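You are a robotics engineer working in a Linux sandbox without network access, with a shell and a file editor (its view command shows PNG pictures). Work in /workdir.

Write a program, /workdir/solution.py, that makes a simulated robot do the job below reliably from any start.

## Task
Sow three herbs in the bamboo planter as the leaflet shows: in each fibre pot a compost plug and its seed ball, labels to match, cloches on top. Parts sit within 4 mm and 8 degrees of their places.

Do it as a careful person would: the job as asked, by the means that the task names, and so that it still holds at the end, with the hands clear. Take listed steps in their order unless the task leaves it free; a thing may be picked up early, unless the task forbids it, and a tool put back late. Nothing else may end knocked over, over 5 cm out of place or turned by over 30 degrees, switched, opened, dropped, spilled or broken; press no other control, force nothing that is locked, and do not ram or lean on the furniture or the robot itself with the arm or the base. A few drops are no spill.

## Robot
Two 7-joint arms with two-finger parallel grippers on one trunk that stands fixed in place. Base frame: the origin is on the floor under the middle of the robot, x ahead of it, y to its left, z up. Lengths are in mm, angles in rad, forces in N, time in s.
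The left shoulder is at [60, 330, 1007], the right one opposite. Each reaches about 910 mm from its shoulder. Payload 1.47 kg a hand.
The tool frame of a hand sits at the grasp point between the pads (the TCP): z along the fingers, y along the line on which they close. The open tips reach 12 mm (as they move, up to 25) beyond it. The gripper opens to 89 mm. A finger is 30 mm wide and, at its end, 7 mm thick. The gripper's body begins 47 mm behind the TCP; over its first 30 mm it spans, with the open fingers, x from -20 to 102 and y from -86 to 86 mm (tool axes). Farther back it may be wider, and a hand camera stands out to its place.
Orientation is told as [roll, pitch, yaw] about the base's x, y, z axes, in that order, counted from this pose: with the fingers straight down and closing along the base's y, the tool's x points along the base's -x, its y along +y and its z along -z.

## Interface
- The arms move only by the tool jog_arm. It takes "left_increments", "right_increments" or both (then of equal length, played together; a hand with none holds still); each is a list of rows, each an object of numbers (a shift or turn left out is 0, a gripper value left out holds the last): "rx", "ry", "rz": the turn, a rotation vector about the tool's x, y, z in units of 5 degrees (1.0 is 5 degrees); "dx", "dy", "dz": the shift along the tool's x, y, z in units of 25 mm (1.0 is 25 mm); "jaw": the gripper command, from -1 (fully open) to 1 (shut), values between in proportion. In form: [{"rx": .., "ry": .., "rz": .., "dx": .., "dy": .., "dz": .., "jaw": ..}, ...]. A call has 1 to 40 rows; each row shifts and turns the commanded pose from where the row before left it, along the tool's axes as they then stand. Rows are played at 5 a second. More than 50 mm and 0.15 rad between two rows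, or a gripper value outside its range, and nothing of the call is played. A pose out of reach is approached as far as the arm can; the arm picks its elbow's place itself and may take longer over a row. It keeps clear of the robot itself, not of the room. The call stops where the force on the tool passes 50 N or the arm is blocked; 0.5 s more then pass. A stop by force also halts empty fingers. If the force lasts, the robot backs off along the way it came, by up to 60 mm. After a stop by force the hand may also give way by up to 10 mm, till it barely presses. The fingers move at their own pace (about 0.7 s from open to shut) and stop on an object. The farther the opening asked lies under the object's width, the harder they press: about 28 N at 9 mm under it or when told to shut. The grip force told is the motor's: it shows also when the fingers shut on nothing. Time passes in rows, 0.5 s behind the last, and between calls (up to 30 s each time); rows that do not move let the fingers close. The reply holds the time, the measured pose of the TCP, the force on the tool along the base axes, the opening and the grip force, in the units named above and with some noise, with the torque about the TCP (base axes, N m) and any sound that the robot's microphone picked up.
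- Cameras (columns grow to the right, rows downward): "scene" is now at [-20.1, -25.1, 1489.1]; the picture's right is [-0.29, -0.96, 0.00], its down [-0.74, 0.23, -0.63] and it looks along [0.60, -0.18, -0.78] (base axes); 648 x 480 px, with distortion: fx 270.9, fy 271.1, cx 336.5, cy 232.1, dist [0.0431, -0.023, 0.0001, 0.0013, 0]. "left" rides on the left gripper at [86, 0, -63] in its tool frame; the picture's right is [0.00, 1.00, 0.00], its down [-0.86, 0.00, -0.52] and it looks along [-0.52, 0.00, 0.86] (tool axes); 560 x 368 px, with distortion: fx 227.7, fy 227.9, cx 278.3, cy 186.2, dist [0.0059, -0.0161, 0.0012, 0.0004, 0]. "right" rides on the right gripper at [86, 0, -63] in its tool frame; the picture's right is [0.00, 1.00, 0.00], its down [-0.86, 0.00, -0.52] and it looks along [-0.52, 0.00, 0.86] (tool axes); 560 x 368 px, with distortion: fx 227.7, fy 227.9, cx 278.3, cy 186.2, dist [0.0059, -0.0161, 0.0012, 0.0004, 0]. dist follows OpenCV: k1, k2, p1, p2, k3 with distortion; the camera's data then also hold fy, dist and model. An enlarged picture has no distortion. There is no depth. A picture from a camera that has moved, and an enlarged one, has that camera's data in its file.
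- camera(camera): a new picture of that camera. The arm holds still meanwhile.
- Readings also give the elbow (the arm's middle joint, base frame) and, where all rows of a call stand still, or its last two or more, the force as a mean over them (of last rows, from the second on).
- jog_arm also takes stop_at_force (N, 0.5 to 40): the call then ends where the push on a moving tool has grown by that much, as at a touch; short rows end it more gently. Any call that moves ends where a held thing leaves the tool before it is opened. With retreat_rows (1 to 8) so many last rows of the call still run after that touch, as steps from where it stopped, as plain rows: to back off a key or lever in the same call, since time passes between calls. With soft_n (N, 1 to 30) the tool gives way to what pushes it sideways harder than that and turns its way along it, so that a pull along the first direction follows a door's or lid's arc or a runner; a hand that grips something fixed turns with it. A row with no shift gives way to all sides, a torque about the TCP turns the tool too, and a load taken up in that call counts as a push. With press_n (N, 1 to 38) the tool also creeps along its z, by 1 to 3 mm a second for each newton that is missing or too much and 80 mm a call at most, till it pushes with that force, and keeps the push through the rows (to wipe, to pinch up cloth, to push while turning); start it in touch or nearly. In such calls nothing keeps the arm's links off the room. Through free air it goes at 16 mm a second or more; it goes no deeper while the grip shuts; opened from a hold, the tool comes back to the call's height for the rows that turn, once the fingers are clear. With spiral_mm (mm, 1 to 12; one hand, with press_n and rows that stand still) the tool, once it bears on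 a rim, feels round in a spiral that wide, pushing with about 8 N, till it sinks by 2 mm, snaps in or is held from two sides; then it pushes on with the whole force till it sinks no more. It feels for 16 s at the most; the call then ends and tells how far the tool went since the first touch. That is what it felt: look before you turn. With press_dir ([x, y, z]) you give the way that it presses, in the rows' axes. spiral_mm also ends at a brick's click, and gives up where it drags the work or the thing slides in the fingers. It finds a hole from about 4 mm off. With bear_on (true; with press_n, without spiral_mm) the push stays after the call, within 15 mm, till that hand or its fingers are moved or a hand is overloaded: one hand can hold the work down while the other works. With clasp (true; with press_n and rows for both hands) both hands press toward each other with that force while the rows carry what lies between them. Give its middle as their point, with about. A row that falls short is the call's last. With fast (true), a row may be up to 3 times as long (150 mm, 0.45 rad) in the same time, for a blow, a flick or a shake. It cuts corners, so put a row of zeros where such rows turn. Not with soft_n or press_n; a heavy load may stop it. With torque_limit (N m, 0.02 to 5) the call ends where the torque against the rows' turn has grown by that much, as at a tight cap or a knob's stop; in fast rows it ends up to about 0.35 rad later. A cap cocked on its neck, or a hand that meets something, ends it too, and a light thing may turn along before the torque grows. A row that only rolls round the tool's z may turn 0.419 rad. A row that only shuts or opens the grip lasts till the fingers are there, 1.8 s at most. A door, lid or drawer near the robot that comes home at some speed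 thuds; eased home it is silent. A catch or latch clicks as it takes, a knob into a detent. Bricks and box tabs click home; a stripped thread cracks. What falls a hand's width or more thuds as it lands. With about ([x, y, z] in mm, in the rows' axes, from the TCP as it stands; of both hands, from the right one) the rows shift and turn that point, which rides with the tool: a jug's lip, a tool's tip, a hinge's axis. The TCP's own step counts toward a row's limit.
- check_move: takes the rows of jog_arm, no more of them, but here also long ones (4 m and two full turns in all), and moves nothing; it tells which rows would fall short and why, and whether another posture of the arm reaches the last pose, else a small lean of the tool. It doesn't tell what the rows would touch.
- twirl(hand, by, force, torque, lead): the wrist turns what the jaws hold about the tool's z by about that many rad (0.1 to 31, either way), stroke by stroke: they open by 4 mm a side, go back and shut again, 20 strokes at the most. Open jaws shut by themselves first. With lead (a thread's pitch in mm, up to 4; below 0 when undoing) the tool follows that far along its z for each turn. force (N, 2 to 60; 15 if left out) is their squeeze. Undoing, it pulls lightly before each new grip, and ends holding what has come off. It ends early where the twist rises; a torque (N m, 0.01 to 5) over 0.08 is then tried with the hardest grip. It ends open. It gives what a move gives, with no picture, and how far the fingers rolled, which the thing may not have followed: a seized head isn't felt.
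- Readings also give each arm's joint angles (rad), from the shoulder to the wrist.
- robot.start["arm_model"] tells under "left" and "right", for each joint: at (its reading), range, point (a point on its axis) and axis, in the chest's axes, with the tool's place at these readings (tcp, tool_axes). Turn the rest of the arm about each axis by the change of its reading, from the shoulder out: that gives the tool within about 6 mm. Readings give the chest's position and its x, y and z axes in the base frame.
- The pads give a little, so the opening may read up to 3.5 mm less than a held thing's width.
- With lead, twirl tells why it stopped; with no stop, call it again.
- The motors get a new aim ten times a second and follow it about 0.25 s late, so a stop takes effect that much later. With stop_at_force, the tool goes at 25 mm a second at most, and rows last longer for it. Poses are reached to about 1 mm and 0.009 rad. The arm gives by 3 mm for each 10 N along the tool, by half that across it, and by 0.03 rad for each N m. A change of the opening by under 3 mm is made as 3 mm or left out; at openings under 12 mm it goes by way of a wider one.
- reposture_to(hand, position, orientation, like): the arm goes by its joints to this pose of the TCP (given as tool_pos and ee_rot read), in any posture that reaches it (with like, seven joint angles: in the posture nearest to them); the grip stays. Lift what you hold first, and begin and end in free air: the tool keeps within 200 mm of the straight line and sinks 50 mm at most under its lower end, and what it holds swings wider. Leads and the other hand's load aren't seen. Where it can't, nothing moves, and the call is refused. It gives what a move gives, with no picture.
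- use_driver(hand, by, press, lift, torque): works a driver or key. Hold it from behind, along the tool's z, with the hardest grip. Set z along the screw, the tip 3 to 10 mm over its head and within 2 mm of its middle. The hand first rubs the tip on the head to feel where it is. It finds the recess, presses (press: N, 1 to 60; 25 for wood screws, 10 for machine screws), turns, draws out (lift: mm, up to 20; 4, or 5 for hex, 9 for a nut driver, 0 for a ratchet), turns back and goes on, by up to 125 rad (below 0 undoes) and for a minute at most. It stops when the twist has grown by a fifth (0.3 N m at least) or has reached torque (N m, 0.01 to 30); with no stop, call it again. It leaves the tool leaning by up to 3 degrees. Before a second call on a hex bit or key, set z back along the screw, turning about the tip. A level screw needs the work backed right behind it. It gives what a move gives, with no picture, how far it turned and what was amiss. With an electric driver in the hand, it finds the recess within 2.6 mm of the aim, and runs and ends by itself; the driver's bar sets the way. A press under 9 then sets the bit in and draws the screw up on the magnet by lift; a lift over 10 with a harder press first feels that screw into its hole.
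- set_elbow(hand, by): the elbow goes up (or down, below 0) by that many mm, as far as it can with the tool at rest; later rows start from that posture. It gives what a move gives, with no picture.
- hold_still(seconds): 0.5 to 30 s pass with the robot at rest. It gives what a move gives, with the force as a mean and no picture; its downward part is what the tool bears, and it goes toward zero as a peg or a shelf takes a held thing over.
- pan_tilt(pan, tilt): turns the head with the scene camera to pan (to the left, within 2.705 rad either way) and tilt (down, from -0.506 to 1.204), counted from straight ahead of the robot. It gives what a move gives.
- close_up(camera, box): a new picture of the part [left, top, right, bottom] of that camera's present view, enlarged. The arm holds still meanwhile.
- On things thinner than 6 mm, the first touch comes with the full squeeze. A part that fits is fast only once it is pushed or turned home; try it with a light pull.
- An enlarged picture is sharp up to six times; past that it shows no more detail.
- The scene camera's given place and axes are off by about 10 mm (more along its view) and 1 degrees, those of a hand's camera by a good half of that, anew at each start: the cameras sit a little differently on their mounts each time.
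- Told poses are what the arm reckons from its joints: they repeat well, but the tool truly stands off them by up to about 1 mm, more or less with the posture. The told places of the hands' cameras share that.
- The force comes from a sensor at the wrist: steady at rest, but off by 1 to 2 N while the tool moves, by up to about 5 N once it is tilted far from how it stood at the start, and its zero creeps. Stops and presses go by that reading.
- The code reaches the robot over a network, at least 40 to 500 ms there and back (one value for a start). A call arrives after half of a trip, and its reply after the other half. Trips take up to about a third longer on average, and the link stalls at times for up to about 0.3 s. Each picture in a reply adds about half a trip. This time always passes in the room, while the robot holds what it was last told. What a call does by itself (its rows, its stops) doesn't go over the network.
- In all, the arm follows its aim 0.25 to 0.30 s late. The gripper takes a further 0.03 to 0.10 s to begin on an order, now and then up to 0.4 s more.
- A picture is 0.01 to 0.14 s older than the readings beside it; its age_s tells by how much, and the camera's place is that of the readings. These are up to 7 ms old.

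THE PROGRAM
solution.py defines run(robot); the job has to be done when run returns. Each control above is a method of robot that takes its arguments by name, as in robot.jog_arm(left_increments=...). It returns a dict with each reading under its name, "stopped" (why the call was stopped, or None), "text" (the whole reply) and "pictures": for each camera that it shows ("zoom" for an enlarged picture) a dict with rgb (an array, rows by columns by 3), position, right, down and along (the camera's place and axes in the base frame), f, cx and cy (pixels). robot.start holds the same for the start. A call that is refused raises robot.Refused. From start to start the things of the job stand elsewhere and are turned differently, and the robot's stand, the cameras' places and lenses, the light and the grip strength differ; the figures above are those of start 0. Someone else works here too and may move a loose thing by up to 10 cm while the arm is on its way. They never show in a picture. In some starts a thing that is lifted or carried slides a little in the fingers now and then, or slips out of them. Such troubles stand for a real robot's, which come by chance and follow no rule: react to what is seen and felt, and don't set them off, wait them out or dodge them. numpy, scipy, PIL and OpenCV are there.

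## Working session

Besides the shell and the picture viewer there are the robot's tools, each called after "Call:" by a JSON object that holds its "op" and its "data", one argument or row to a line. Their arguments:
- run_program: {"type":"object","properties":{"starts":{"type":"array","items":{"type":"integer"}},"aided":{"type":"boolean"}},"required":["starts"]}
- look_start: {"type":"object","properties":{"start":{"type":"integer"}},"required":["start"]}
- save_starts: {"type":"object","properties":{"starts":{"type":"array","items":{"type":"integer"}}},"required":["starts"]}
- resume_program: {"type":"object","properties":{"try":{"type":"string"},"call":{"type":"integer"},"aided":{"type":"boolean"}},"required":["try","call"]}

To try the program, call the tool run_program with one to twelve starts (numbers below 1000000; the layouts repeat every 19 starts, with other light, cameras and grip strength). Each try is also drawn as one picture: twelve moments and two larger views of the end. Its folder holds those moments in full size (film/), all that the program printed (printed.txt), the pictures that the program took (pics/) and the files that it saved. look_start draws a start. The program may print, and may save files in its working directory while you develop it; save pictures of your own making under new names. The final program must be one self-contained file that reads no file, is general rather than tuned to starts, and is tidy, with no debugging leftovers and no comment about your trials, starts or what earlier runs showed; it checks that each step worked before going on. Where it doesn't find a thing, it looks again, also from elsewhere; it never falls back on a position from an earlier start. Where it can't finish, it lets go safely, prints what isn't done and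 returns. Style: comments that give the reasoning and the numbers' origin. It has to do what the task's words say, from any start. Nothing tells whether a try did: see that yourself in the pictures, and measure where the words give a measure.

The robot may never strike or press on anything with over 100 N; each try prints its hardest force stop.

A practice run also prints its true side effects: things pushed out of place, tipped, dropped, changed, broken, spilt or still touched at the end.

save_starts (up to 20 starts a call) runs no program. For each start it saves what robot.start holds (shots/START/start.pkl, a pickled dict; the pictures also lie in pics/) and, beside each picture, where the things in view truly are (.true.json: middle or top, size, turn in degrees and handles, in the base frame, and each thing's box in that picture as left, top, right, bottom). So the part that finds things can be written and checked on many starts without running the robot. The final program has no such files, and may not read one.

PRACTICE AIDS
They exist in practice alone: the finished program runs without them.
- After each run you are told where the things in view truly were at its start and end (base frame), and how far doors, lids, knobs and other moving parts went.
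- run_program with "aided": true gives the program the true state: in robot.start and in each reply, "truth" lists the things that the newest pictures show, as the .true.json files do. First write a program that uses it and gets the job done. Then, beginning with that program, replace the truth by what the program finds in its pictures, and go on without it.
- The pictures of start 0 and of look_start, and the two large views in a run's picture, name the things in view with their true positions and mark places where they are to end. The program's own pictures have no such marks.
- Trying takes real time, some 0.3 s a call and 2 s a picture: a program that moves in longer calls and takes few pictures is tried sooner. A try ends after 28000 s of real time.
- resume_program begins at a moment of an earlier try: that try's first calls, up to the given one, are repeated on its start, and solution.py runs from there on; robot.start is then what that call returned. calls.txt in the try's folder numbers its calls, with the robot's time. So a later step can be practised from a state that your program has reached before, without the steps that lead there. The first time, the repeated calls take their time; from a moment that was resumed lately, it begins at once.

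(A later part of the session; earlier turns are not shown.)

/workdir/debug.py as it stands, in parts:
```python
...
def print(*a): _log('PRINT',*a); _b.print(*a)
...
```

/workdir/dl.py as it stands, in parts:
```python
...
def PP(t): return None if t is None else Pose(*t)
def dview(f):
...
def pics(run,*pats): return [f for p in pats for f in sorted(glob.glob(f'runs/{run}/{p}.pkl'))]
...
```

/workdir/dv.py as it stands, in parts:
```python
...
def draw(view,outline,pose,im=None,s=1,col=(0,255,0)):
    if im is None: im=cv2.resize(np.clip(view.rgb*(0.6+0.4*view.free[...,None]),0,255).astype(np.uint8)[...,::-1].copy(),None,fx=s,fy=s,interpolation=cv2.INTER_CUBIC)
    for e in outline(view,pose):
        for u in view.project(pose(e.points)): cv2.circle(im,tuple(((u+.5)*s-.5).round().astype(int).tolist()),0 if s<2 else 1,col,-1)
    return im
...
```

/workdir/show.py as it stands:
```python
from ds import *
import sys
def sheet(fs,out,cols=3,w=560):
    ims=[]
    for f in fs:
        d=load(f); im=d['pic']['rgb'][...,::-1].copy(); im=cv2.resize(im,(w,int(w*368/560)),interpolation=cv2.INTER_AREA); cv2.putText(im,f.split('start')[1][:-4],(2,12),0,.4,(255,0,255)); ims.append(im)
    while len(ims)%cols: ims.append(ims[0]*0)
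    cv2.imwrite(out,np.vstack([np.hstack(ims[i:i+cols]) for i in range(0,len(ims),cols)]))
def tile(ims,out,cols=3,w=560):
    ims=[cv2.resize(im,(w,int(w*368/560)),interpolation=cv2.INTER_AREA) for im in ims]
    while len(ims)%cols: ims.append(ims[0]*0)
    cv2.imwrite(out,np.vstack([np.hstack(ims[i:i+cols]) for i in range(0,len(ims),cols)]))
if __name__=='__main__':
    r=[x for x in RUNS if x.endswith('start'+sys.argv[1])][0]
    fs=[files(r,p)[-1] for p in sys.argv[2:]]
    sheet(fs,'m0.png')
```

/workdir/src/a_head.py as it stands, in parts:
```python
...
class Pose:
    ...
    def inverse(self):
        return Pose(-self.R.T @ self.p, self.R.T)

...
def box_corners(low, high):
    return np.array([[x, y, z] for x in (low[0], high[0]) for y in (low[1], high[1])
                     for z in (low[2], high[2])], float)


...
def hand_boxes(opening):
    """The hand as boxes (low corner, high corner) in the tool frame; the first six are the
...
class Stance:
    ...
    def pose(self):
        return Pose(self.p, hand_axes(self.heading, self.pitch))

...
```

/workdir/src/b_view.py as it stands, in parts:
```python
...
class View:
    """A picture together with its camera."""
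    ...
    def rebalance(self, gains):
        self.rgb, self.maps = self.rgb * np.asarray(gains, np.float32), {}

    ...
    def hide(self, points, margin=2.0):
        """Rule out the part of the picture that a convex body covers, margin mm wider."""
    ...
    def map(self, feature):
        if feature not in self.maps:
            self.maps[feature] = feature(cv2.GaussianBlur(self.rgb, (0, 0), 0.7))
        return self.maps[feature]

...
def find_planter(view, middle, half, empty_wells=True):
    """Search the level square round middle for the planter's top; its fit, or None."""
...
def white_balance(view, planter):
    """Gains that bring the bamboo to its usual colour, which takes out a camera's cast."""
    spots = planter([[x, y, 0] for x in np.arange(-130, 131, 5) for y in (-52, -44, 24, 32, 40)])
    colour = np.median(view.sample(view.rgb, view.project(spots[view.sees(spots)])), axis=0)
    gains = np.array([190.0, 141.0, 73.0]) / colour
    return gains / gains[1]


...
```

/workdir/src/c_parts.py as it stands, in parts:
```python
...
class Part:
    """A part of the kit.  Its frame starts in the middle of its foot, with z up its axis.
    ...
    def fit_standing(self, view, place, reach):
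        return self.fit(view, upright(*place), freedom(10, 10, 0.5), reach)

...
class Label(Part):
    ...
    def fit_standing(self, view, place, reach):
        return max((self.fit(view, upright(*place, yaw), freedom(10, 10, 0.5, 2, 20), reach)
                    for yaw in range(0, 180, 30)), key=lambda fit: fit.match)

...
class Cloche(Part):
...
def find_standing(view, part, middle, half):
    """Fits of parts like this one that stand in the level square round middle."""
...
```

View /workdir/runs/013_start0/film.png

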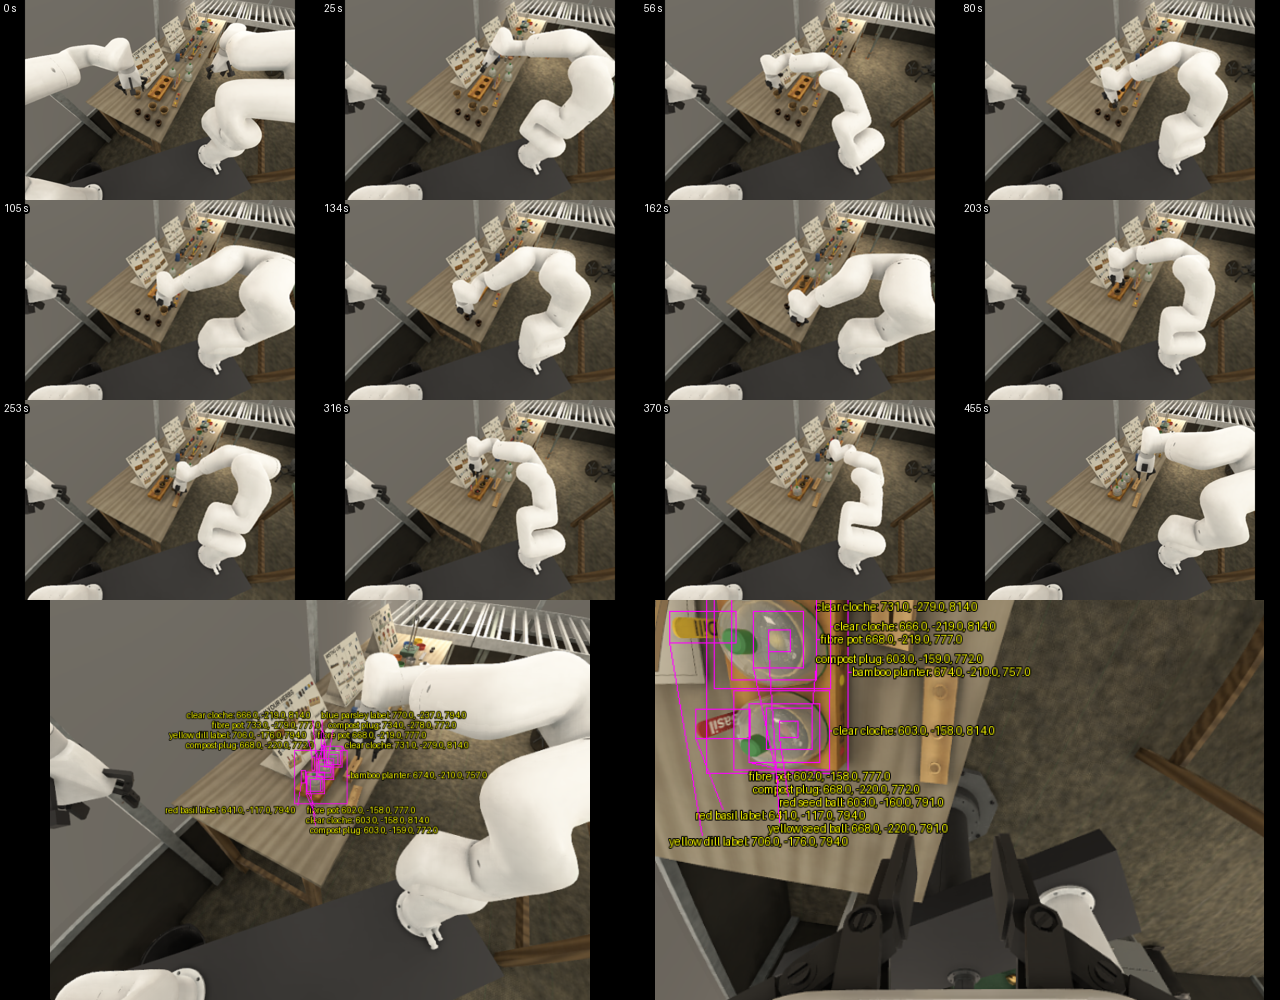

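```bash
cd /workdir && python - <<'E'
from dl import *
ims=[]
for run in ('013_start0','013_start1'):
    fs=pics(run,'*survey'); d0,_=dview(pics(run,'*Pot*take')[0])
    for i in (1,5,7,9):
        d,v=dview(fs[i])
        if d['cam']=='right':
            v=View(d['pic'],PP(d0['mount']),d0['gains'])
            for b in hand_boxes(d['width'])[:6]: v.hide(PP(d['pose'])(box_corners(*b)),7)
            c=Cloche(); z=PP(d0['planter']).p[2]-34
            for t in d0['truth']+d['truth']:
                if 'cloche' in t['name']:
                    f=c.fit_standing(v,np.r_[t['centre'][:2],z],5.); print(run,i,t['centre'],round(f.match,2),round(f.seen,2))
            print('  found',[(f.pose.p.round(),round(f.match,2)) for f in find_standing(v,c,np.r_[PP(d0['planter']).p[:2],z],560)])
        ims.append(draw(v,lambda v,p:[],None,s=1))
tile(ims,'m0.png',4,500)
E
```

```text
013_start0 5 [720.0, -494.0, 780.0] 0.0 0.0
013_start0 5 [826.0, -371.0, 780.0] 0.0 0.0
013_start0 5 [847.0, -565.0, 780.0] 0.0 0.0
013_start0 5 [720.0, -494.0, 780.0] 0.0 0.0
013_start0 5 [826.0, -371.0, 780.0] 0.0 0.0
013_start0 5 [847.0, -565.0, 780.0] 0.0 0.0
  found []
013_start0 7 [720.0, -494.0, 780.0] 0.86 0.16
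013_start0 7 [826.0, -371.0, 780.0] 0.93 1.0
013_start0 7 [847.0, -565.0, 780.0] 0.87 0.96
013_start0 7 [720.0, -494.0, 780.0] 0.86 0.16
013_start0 7 [826.0, -371.0, 780.0] 0.93 1.0
013_start0 7 [847.0, -565.0, 780.0] 0.87 0.96
  found [(array([ 848., -563.,  739.]), 0.74), (array([ 828., -371.,  739.]), 0.95)]
013_start0 9 [720.0, -494.0, 780.0] 0.82 1.0
013_start0 9 [826.0, -371.0, 780.0] 0.97 0.4
013_start0 9 [847.0, -565.0, 780.0] 0.85 1.0
013_start0 9 [720.0, -494.0, 780.0] 0.82 1.0
013_start0 9 [826.0, -371.0, 780.0] 0.97 0.4
013_start0 9 [847.0, -565.0, 780.0] 0.85 1.0
  found []
013_start1 5 [747.0, -478.0, 780.0] 0.0 0.0
013_start1 5 [818.0, -401.0, 780.0] 0.0 0.0
013_start1 5 [842.0, -550.0, 780.0] 0.0 0.0
013_start1 5 [747.0, -478.0, 780.0] 0.0 0.0
013_start1 5 [818.0, -401.0, 780.0] 0.0 0.0
013_start1 5 [842.0, -550.0, 780.0] 0.0 0.0
  found []
013_start1 7 [747.0, -478.0, 780.0] 0.85 0.73
013_start1 7 [818.0, -401.0, 780.0] 0.92 1.0
013_start1 7 [842.0, -550.0, 780.0] 0.87 1.0
013_start1 7 [747.0, -478.0, 780.0] 0.85 0.73
013_start1 7 [818.0, -401.0, 780.0] 0.92 1.0
013_start1 7 [842.0, -550.0, 780.0] 0.87 1.0
  found [(array([ 819., -400.,  738.]), 0.93), (array([ 842., -546.,  738.]), 0.8), (array([ 747., -476.,  738.]), 0.95)]
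013_start1 9 [747.0, -478.0, 780.0] 0.81 1.0
013_start1 9 [818.0, -401.0, 780.0] 0.96 0.62
013_start1 9 [842.0, -550.0, 780.0] 0.76 1.0
013_start1 9 [747.0, -478.0, 780.0] 0.81 1.0
013_start1 9 [818.0, -401.0, 780.0] 0.96 0.62
013_start1 9 [842.0, -550.0, 780.0] 0.76 1.0
  found [(array([ 819., -399.,  738.]), 0.96)]
```

View /workdir/m0.png

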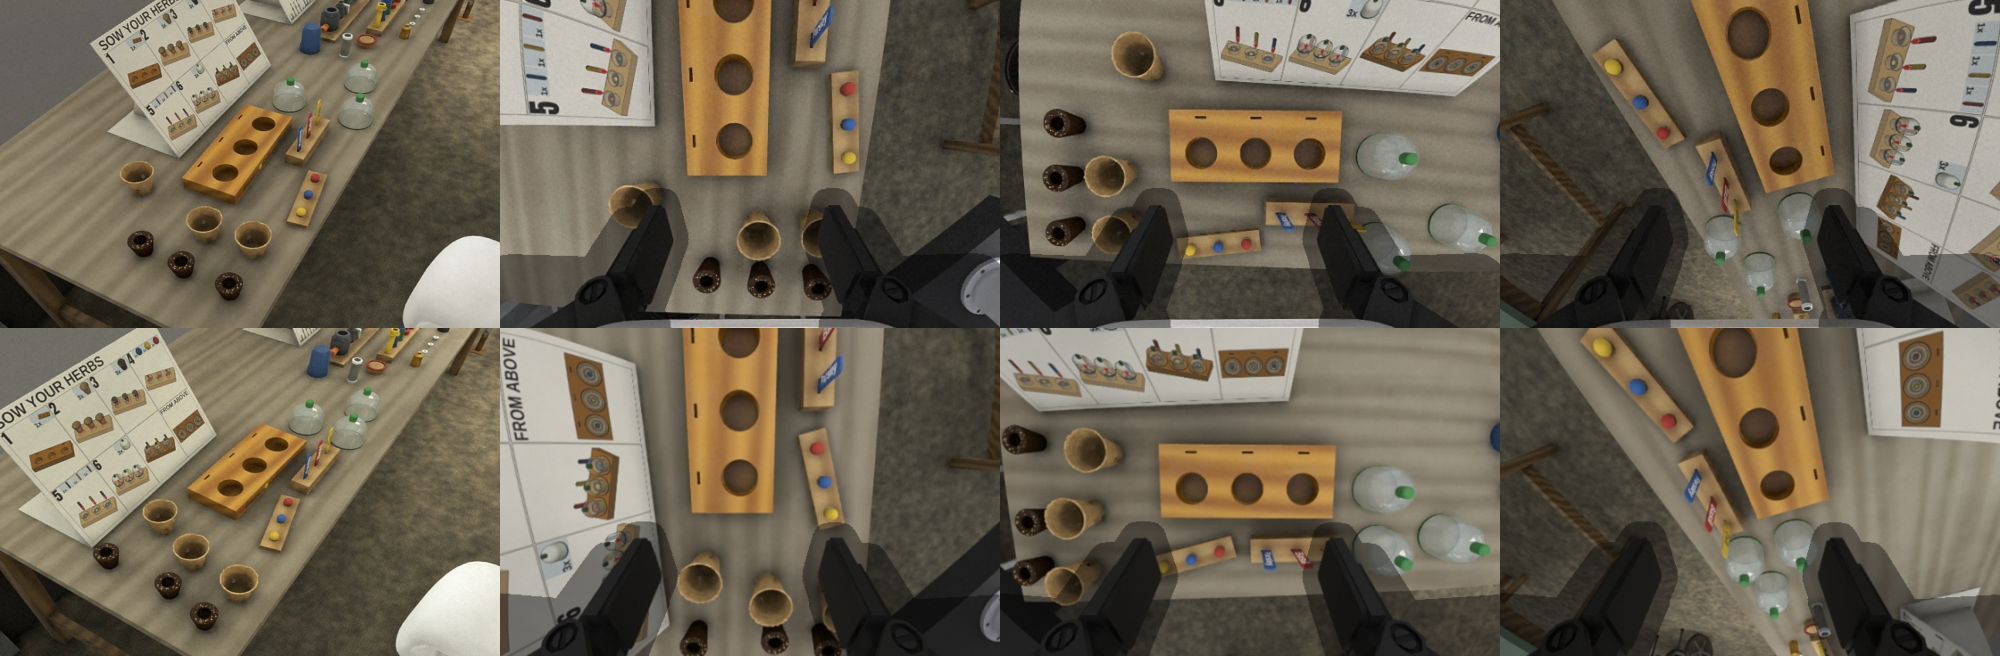

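```bash
cd /workdir && cat > t_head.py <<'E'
from dl import *
for run in sys.argv[1:]:
    fs=pics(run,'*survey'); d0,_=dview(pics(run,'*Pot*take')[0]); pl=PP(d0['planter'])
    d,v=dview(fs[1])
    rough=find_planter(v,np.array([600,-100,774.]),500).pose
    v.camera=pl@rough.inverse()@v.told; g=white_balance(v,pl); v.rebalance(g)
    print(run,'rough',rough.p,rough.tilt,g)
    z=pl.p[2]-34
    for K,key in ((Cloche,'cloche'),(Pot,'pot'),(Plug,'plug')):
        c=K()
        for t in d['truth']:
            if key in t['name']:
                f=c.fit_standing(v,np.r_[t['centre'][:2],z],8.); print('  ',key,t['centre'],(f.pose.p-t['centre'])[:2].round(),round(f.match,2),round(f.seen,2))
        print('  found',[(f.pose.p.round().tolist(),round(f.match,2)) for f in find_standing(v,c,np.r_[pl.p[:2],z],560)])
    im=np.clip(v.map(green)*800,0,255).astype(np.uint8); cv2.imwrite('m0.png',np.hstack([im,np.clip((v.map(glass)+.2)*800,0,255).astype(np.uint8)]))
E
python t_head.py 013_start2 013_start1 013_start0
```

```text
013_start2 rough [ 668.29 -224.6   767.  ] 0.3896700984030028 [1.02 1.   1.04]
   cloche [736.0, -513.0, 780.0] [ 2. -0.] 0.86 1.0
   cloche [848.0, -357.0, 780.0] [2. 1.] 0.85 1.0
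   cloche [867.0, -540.0, 780.0] [1. 1.] 0.8 1.0
  found []
   pot [393.0, -155.0, 769.0] [ 2. -0.] 0.92 1.0
   pot [475.0, -97.0, 769.0] [ 1. -0.] 0.84 1.0
   pot [542.0, -25.0, 769.0] [2. 0.] 0.85 1.0
  found [([395.0, -155.0, 739.0], 0.92), ([544.0, -25.0, 739.0], 0.85), ([476.0, -97.0, 739.0], 0.84)]
   plug [311.0, -63.0, 761.0] [1. 1.] 1.0 1.0
   plug [407.0, -55.0, 761.0] [1. 0.] 0.99 1.0
   plug [487.0, 55.0, 761.0] [ 1. -0.] 0.99 1.0
  found [([488.0, 55.0, 739.0], 0.99)]
013_start1 rough [ 681.15 -216.19  784.28] 0.6135804542251948 [0.99 1.   1.13]
   cloche [747.0, -478.0, 780.0] [-0.  2.] 0.71 1.0
   cloche [818.0, -401.0, 780.0] [0. 1.] 0.76 1.0
   cloche [842.0, -550.0, 780.0] [3. 3.] 0.79 1.0
  found []
   pot [362.0, -131.0, 769.0] [-0. -1.] 0.79 1.0
   pot [450.0, -68.0, 769.0] [-2. -0.] 0.86 1.0
   pot [550.0, -27.0, 769.0] [-2. -1.] 0.81 1.0
  found [([448.0, -68.0, 738.0], 0.86), ([548.0, -27.0, 738.0], 0.81), ([362.0, -132.0, 738.0], 0.78)]
   plug [315.0, -64.0, 761.0] [-2. -2.] 0.98 1.0
   plug [389.0, -17.0, 761.0] [-1. -2.] 0.99 1.0
   plug [479.0, 78.0, 761.0] [-2. -1.] 0.92 1.0
  found []
013_start0 rough [ 664.67 -196.19  774.01] 0.3299700997847467 [0.98 1.   1.13]
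   cloche [720.0, -494.0, 780.0] [2. 0.] 0.87 1.0
   cloche [826.0, -371.0, 780.0] [ 3. -0.] 0.82 1.0
   cloche [847.0, -565.0, 780.0] [3. 1.] 0.83 1.0
  found []
   pot [415.0, -159.0, 769.0] [3. 0.] 0.85 1.0
   pot [475.0, -88.0, 769.0] [2. 1.] 0.84 1.0
   pot [633.0, 6.0, 769.0] [2. 0.] 0.7 1.0
  found [([477.0, -87.0, 739.0], 0.84), ([418.0, -159.0, 739.0], 0.85), ([635.0, 6.0, 739.0], 0.7)]
   plug [337.0, -95.0, 761.0] [2. 1.] 1.0 1.0
   plug [404.0, -31.0, 761.0] [2. 0.] 0.99 1.0
   plug [471.0, 27.0, 761.0] [ 1. -0.] 0.99 1.0
  found [([472.0, 27.0, 739.0], 0.99)]
```

View /workdir/m0.png

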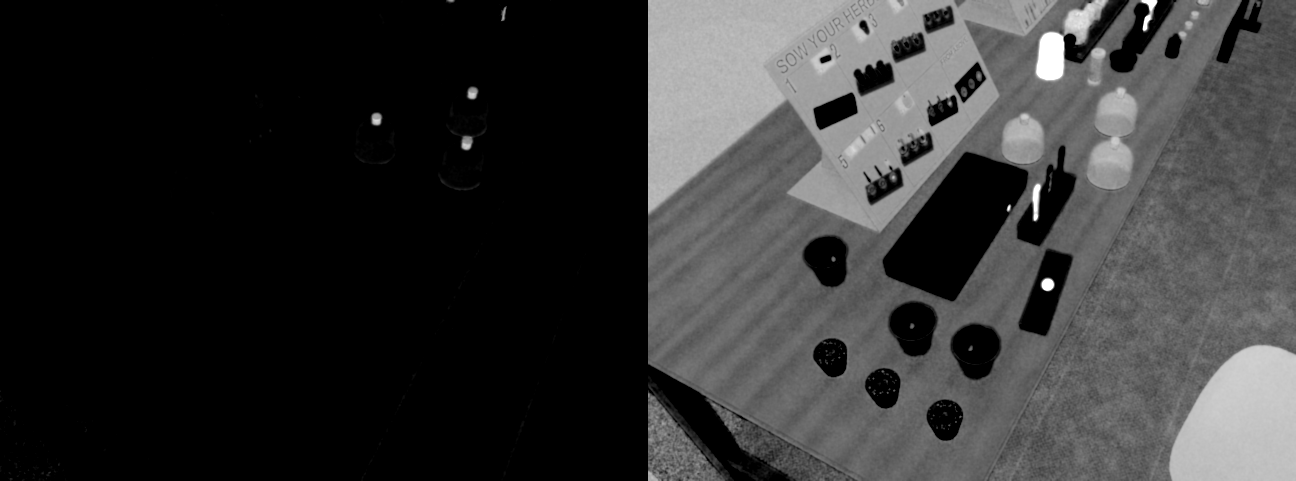

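```bash
cd /workdir && cat > t_head2.py <<'E'
from dl import *
run='013_start1'
fs=pics(run,'*survey'); d0,_=dview(pics(run,'*Pot*take')[0]); pl=PP(d0['planter'])
d,v=dview(fs[1])
rough=find_planter(v,np.array([600,-100,774.]),500).pose
v.camera=pl@rough.inverse()@v.told; g=white_balance(v,pl); v.rebalance(g)
z=pl.p[2]-34
f0=Part.fit_standing
def ff(s,view,place,reach):
    f=f0(s,view,place,reach); print('   ',s,place.round(),f.pose.p.round(),round(f.match,2),round(f.seen,2)); return f
Part.fit_standing=ff
for K in (Cloche,Plug):
    c=K(); print(K); find_standing(v,c,np.r_[pl.p[:2],z],560)
print(v.map(green).max(), np.sort(v.map(green).ravel())[-200])
E
python t_head2.py
```

```text
<class 'lib.Cloche'>
    cloche [ 736. -469.  738.] [ 731. -467.  738.] 0.19 1.0
    cloche [ 831. -539.  738.] [ 828. -537.  738.] 0.27 1.0
    cloche [ 808. -394.  738.] [ 811. -395.  738.] 0.33 1.0
<class 'lib.Plug'>
    compost plug [ 716. -296.  738.] [ 721. -296.  738.] 0.29 1.0
    compost plug [ 657. -234.  738.] [ 660. -236.  738.] 0.36 1.0
    compost plug [ 598. -170.  738.] [ 602. -172.  738.] 0.38 1.0
    compost plug [374. -19. 738.] [374. -19. 738.] 0.16 1.0
    compost plug [302. -63. 738.] [302. -63. 738.] 0.2 1.0
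    compost plug [458.  74. 738.] [460.  74. 738.] 0.1 1.0
    compost plug [450. -69. 738.] [449. -69. 738.] 0.25 1.0
    compost plug [ 363. -133.  738.] [ 362. -133.  738.] 0.28 1.0
0.26507795 0.18513016
```

```bash
cd /workdir && cat t_find.py; ls runs/008_start1 | head -40
```

```text
from dv import *
import time,collections
KS=[(Pot,None,'pot'),(Plug,None,'plug'),(Cloche,None,'cloche')]+[(K,c,c.__name__+n) for K,n in((Ball,' seed'),(Label,' ')) for c in HERBS]
tp=collections.defaultdict(list); fp=collections.defaultdict(list); t0=time.time()
for r in RUNS:
    m,pl,g=calof(r)
    d=load(files(r,'survey_z')[0]); v=mkview(d); f=find_planter(v,np.array([650,-200,774.]),400); fix=pl@f.pose.inverse()
    v=View(d['pic'],None,white_balance(v,f.pose)); v.camera=fix@v.camera
    w=mkview(load(files(r,'survey')[0])); w.camera=fix@w.camera; leaf=find_leaflet(w,pl)
    views=[v]+[get(r,f'cal{i}')[1] for i in range(4)]
    herbs=[read_herbs(get(r,f'cal{i}_z')[1],pl) for i in range(4)]; line=''.join('-' if h is None else 'k' if tuple(h)==HERBS else 'X' for h in herbs)
    for v in views: v.hide(leaf(LEAFLET),5)
    for K,c,key in KS:
        T=[t for t in things(d,key) if K is not Label or 'label' in t['name']]; cnt=np.zeros(len(T),int)
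        for i,v in enumerate(views):
            p=K(c); p.sunk=24 if K is Label else 0
            for f in find_standing(v,p,pl.p-[0,0,34-p.stand[0]],450):
                if np.hypot(*(f.pose.p-SHOULDER)[:2])>950: continue
                e=[np.hypot(*(f.pose([0,0,p.height/2])-t['centre'])[:2]) for t in T]; j=np.argmin(e)
                if e[j]<15: cnt[j]+=1; tp[K.name].append((f.match,f.mark,e[j],i,abs(wrap(2*(f.pose.yaw-T[j]['yaw'])))/2 if K is Label else 0))
                else: fp[K.name].append((f.match,f.mark,e[j],i,*(pl.inverse()(f.pose.p))[:2],RUNS.index(r)))
        line+=' '+''.join(map(str,cnt))
    print(r[-2:],line)
print(time.time()-t0)
for k in tp:
    a=np.array(tp[k]); print(k,len(a),'pct 0,5,50,95,100\n',np.percentile(a,[0,5,50,95,100],axis=0).T[[0,1,2,4]]); b=np.array(fp[k]); print(' FP',len(b)); 
    if len(b): print(b[np.argsort(-b[:,0])][:6])
001_survey.pkl
002_survey_z.pkl
003_survey_pl_z.pkl
004_cal0.pkl
005_cal0_z.pkl
006_cal1.pkl
007_cal1_z.pkl
008_cal2.pkl
009_cal2_z.pkl
010_cal3.pkl
011_cal3_z.pkl
012_pot2_pre.pkl
013_pot2_pre_z.pkl
014_pot2_near.pkl
015_pot2_near_z.pkl
016_pot2_pre.pkl
017_pot2_pre_z.pkl
018_pot2_near.pkl
019_pot2_near_z.pkl
020_pot2_miss.pkl
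021_pot2_pre.pkl
022_pot2_pre_z.pkl
023_pot2_near.pkl
024_pot2_near_z.pkl
025_pot2_up.pkl
026_pot2_lost.pkl
027_pot2_lostscene.pkl
028_pot2_lostscene_z.pkl
029_pot2_lost2.pkl
030_pot1_pre.pkl
031_pot1_pre_z.pkl
032_pot1_near.pkl
033_pot1_near_z.pkl
034_pot1_up.pkl
035_pot1_hold.pkl
036_pot1_hold_z.pkl
037_pot1_in.pkl
038_pot1_in_z.pkl
039_pot0_pre.pkl
040_pot0_pre_z.pkl
```

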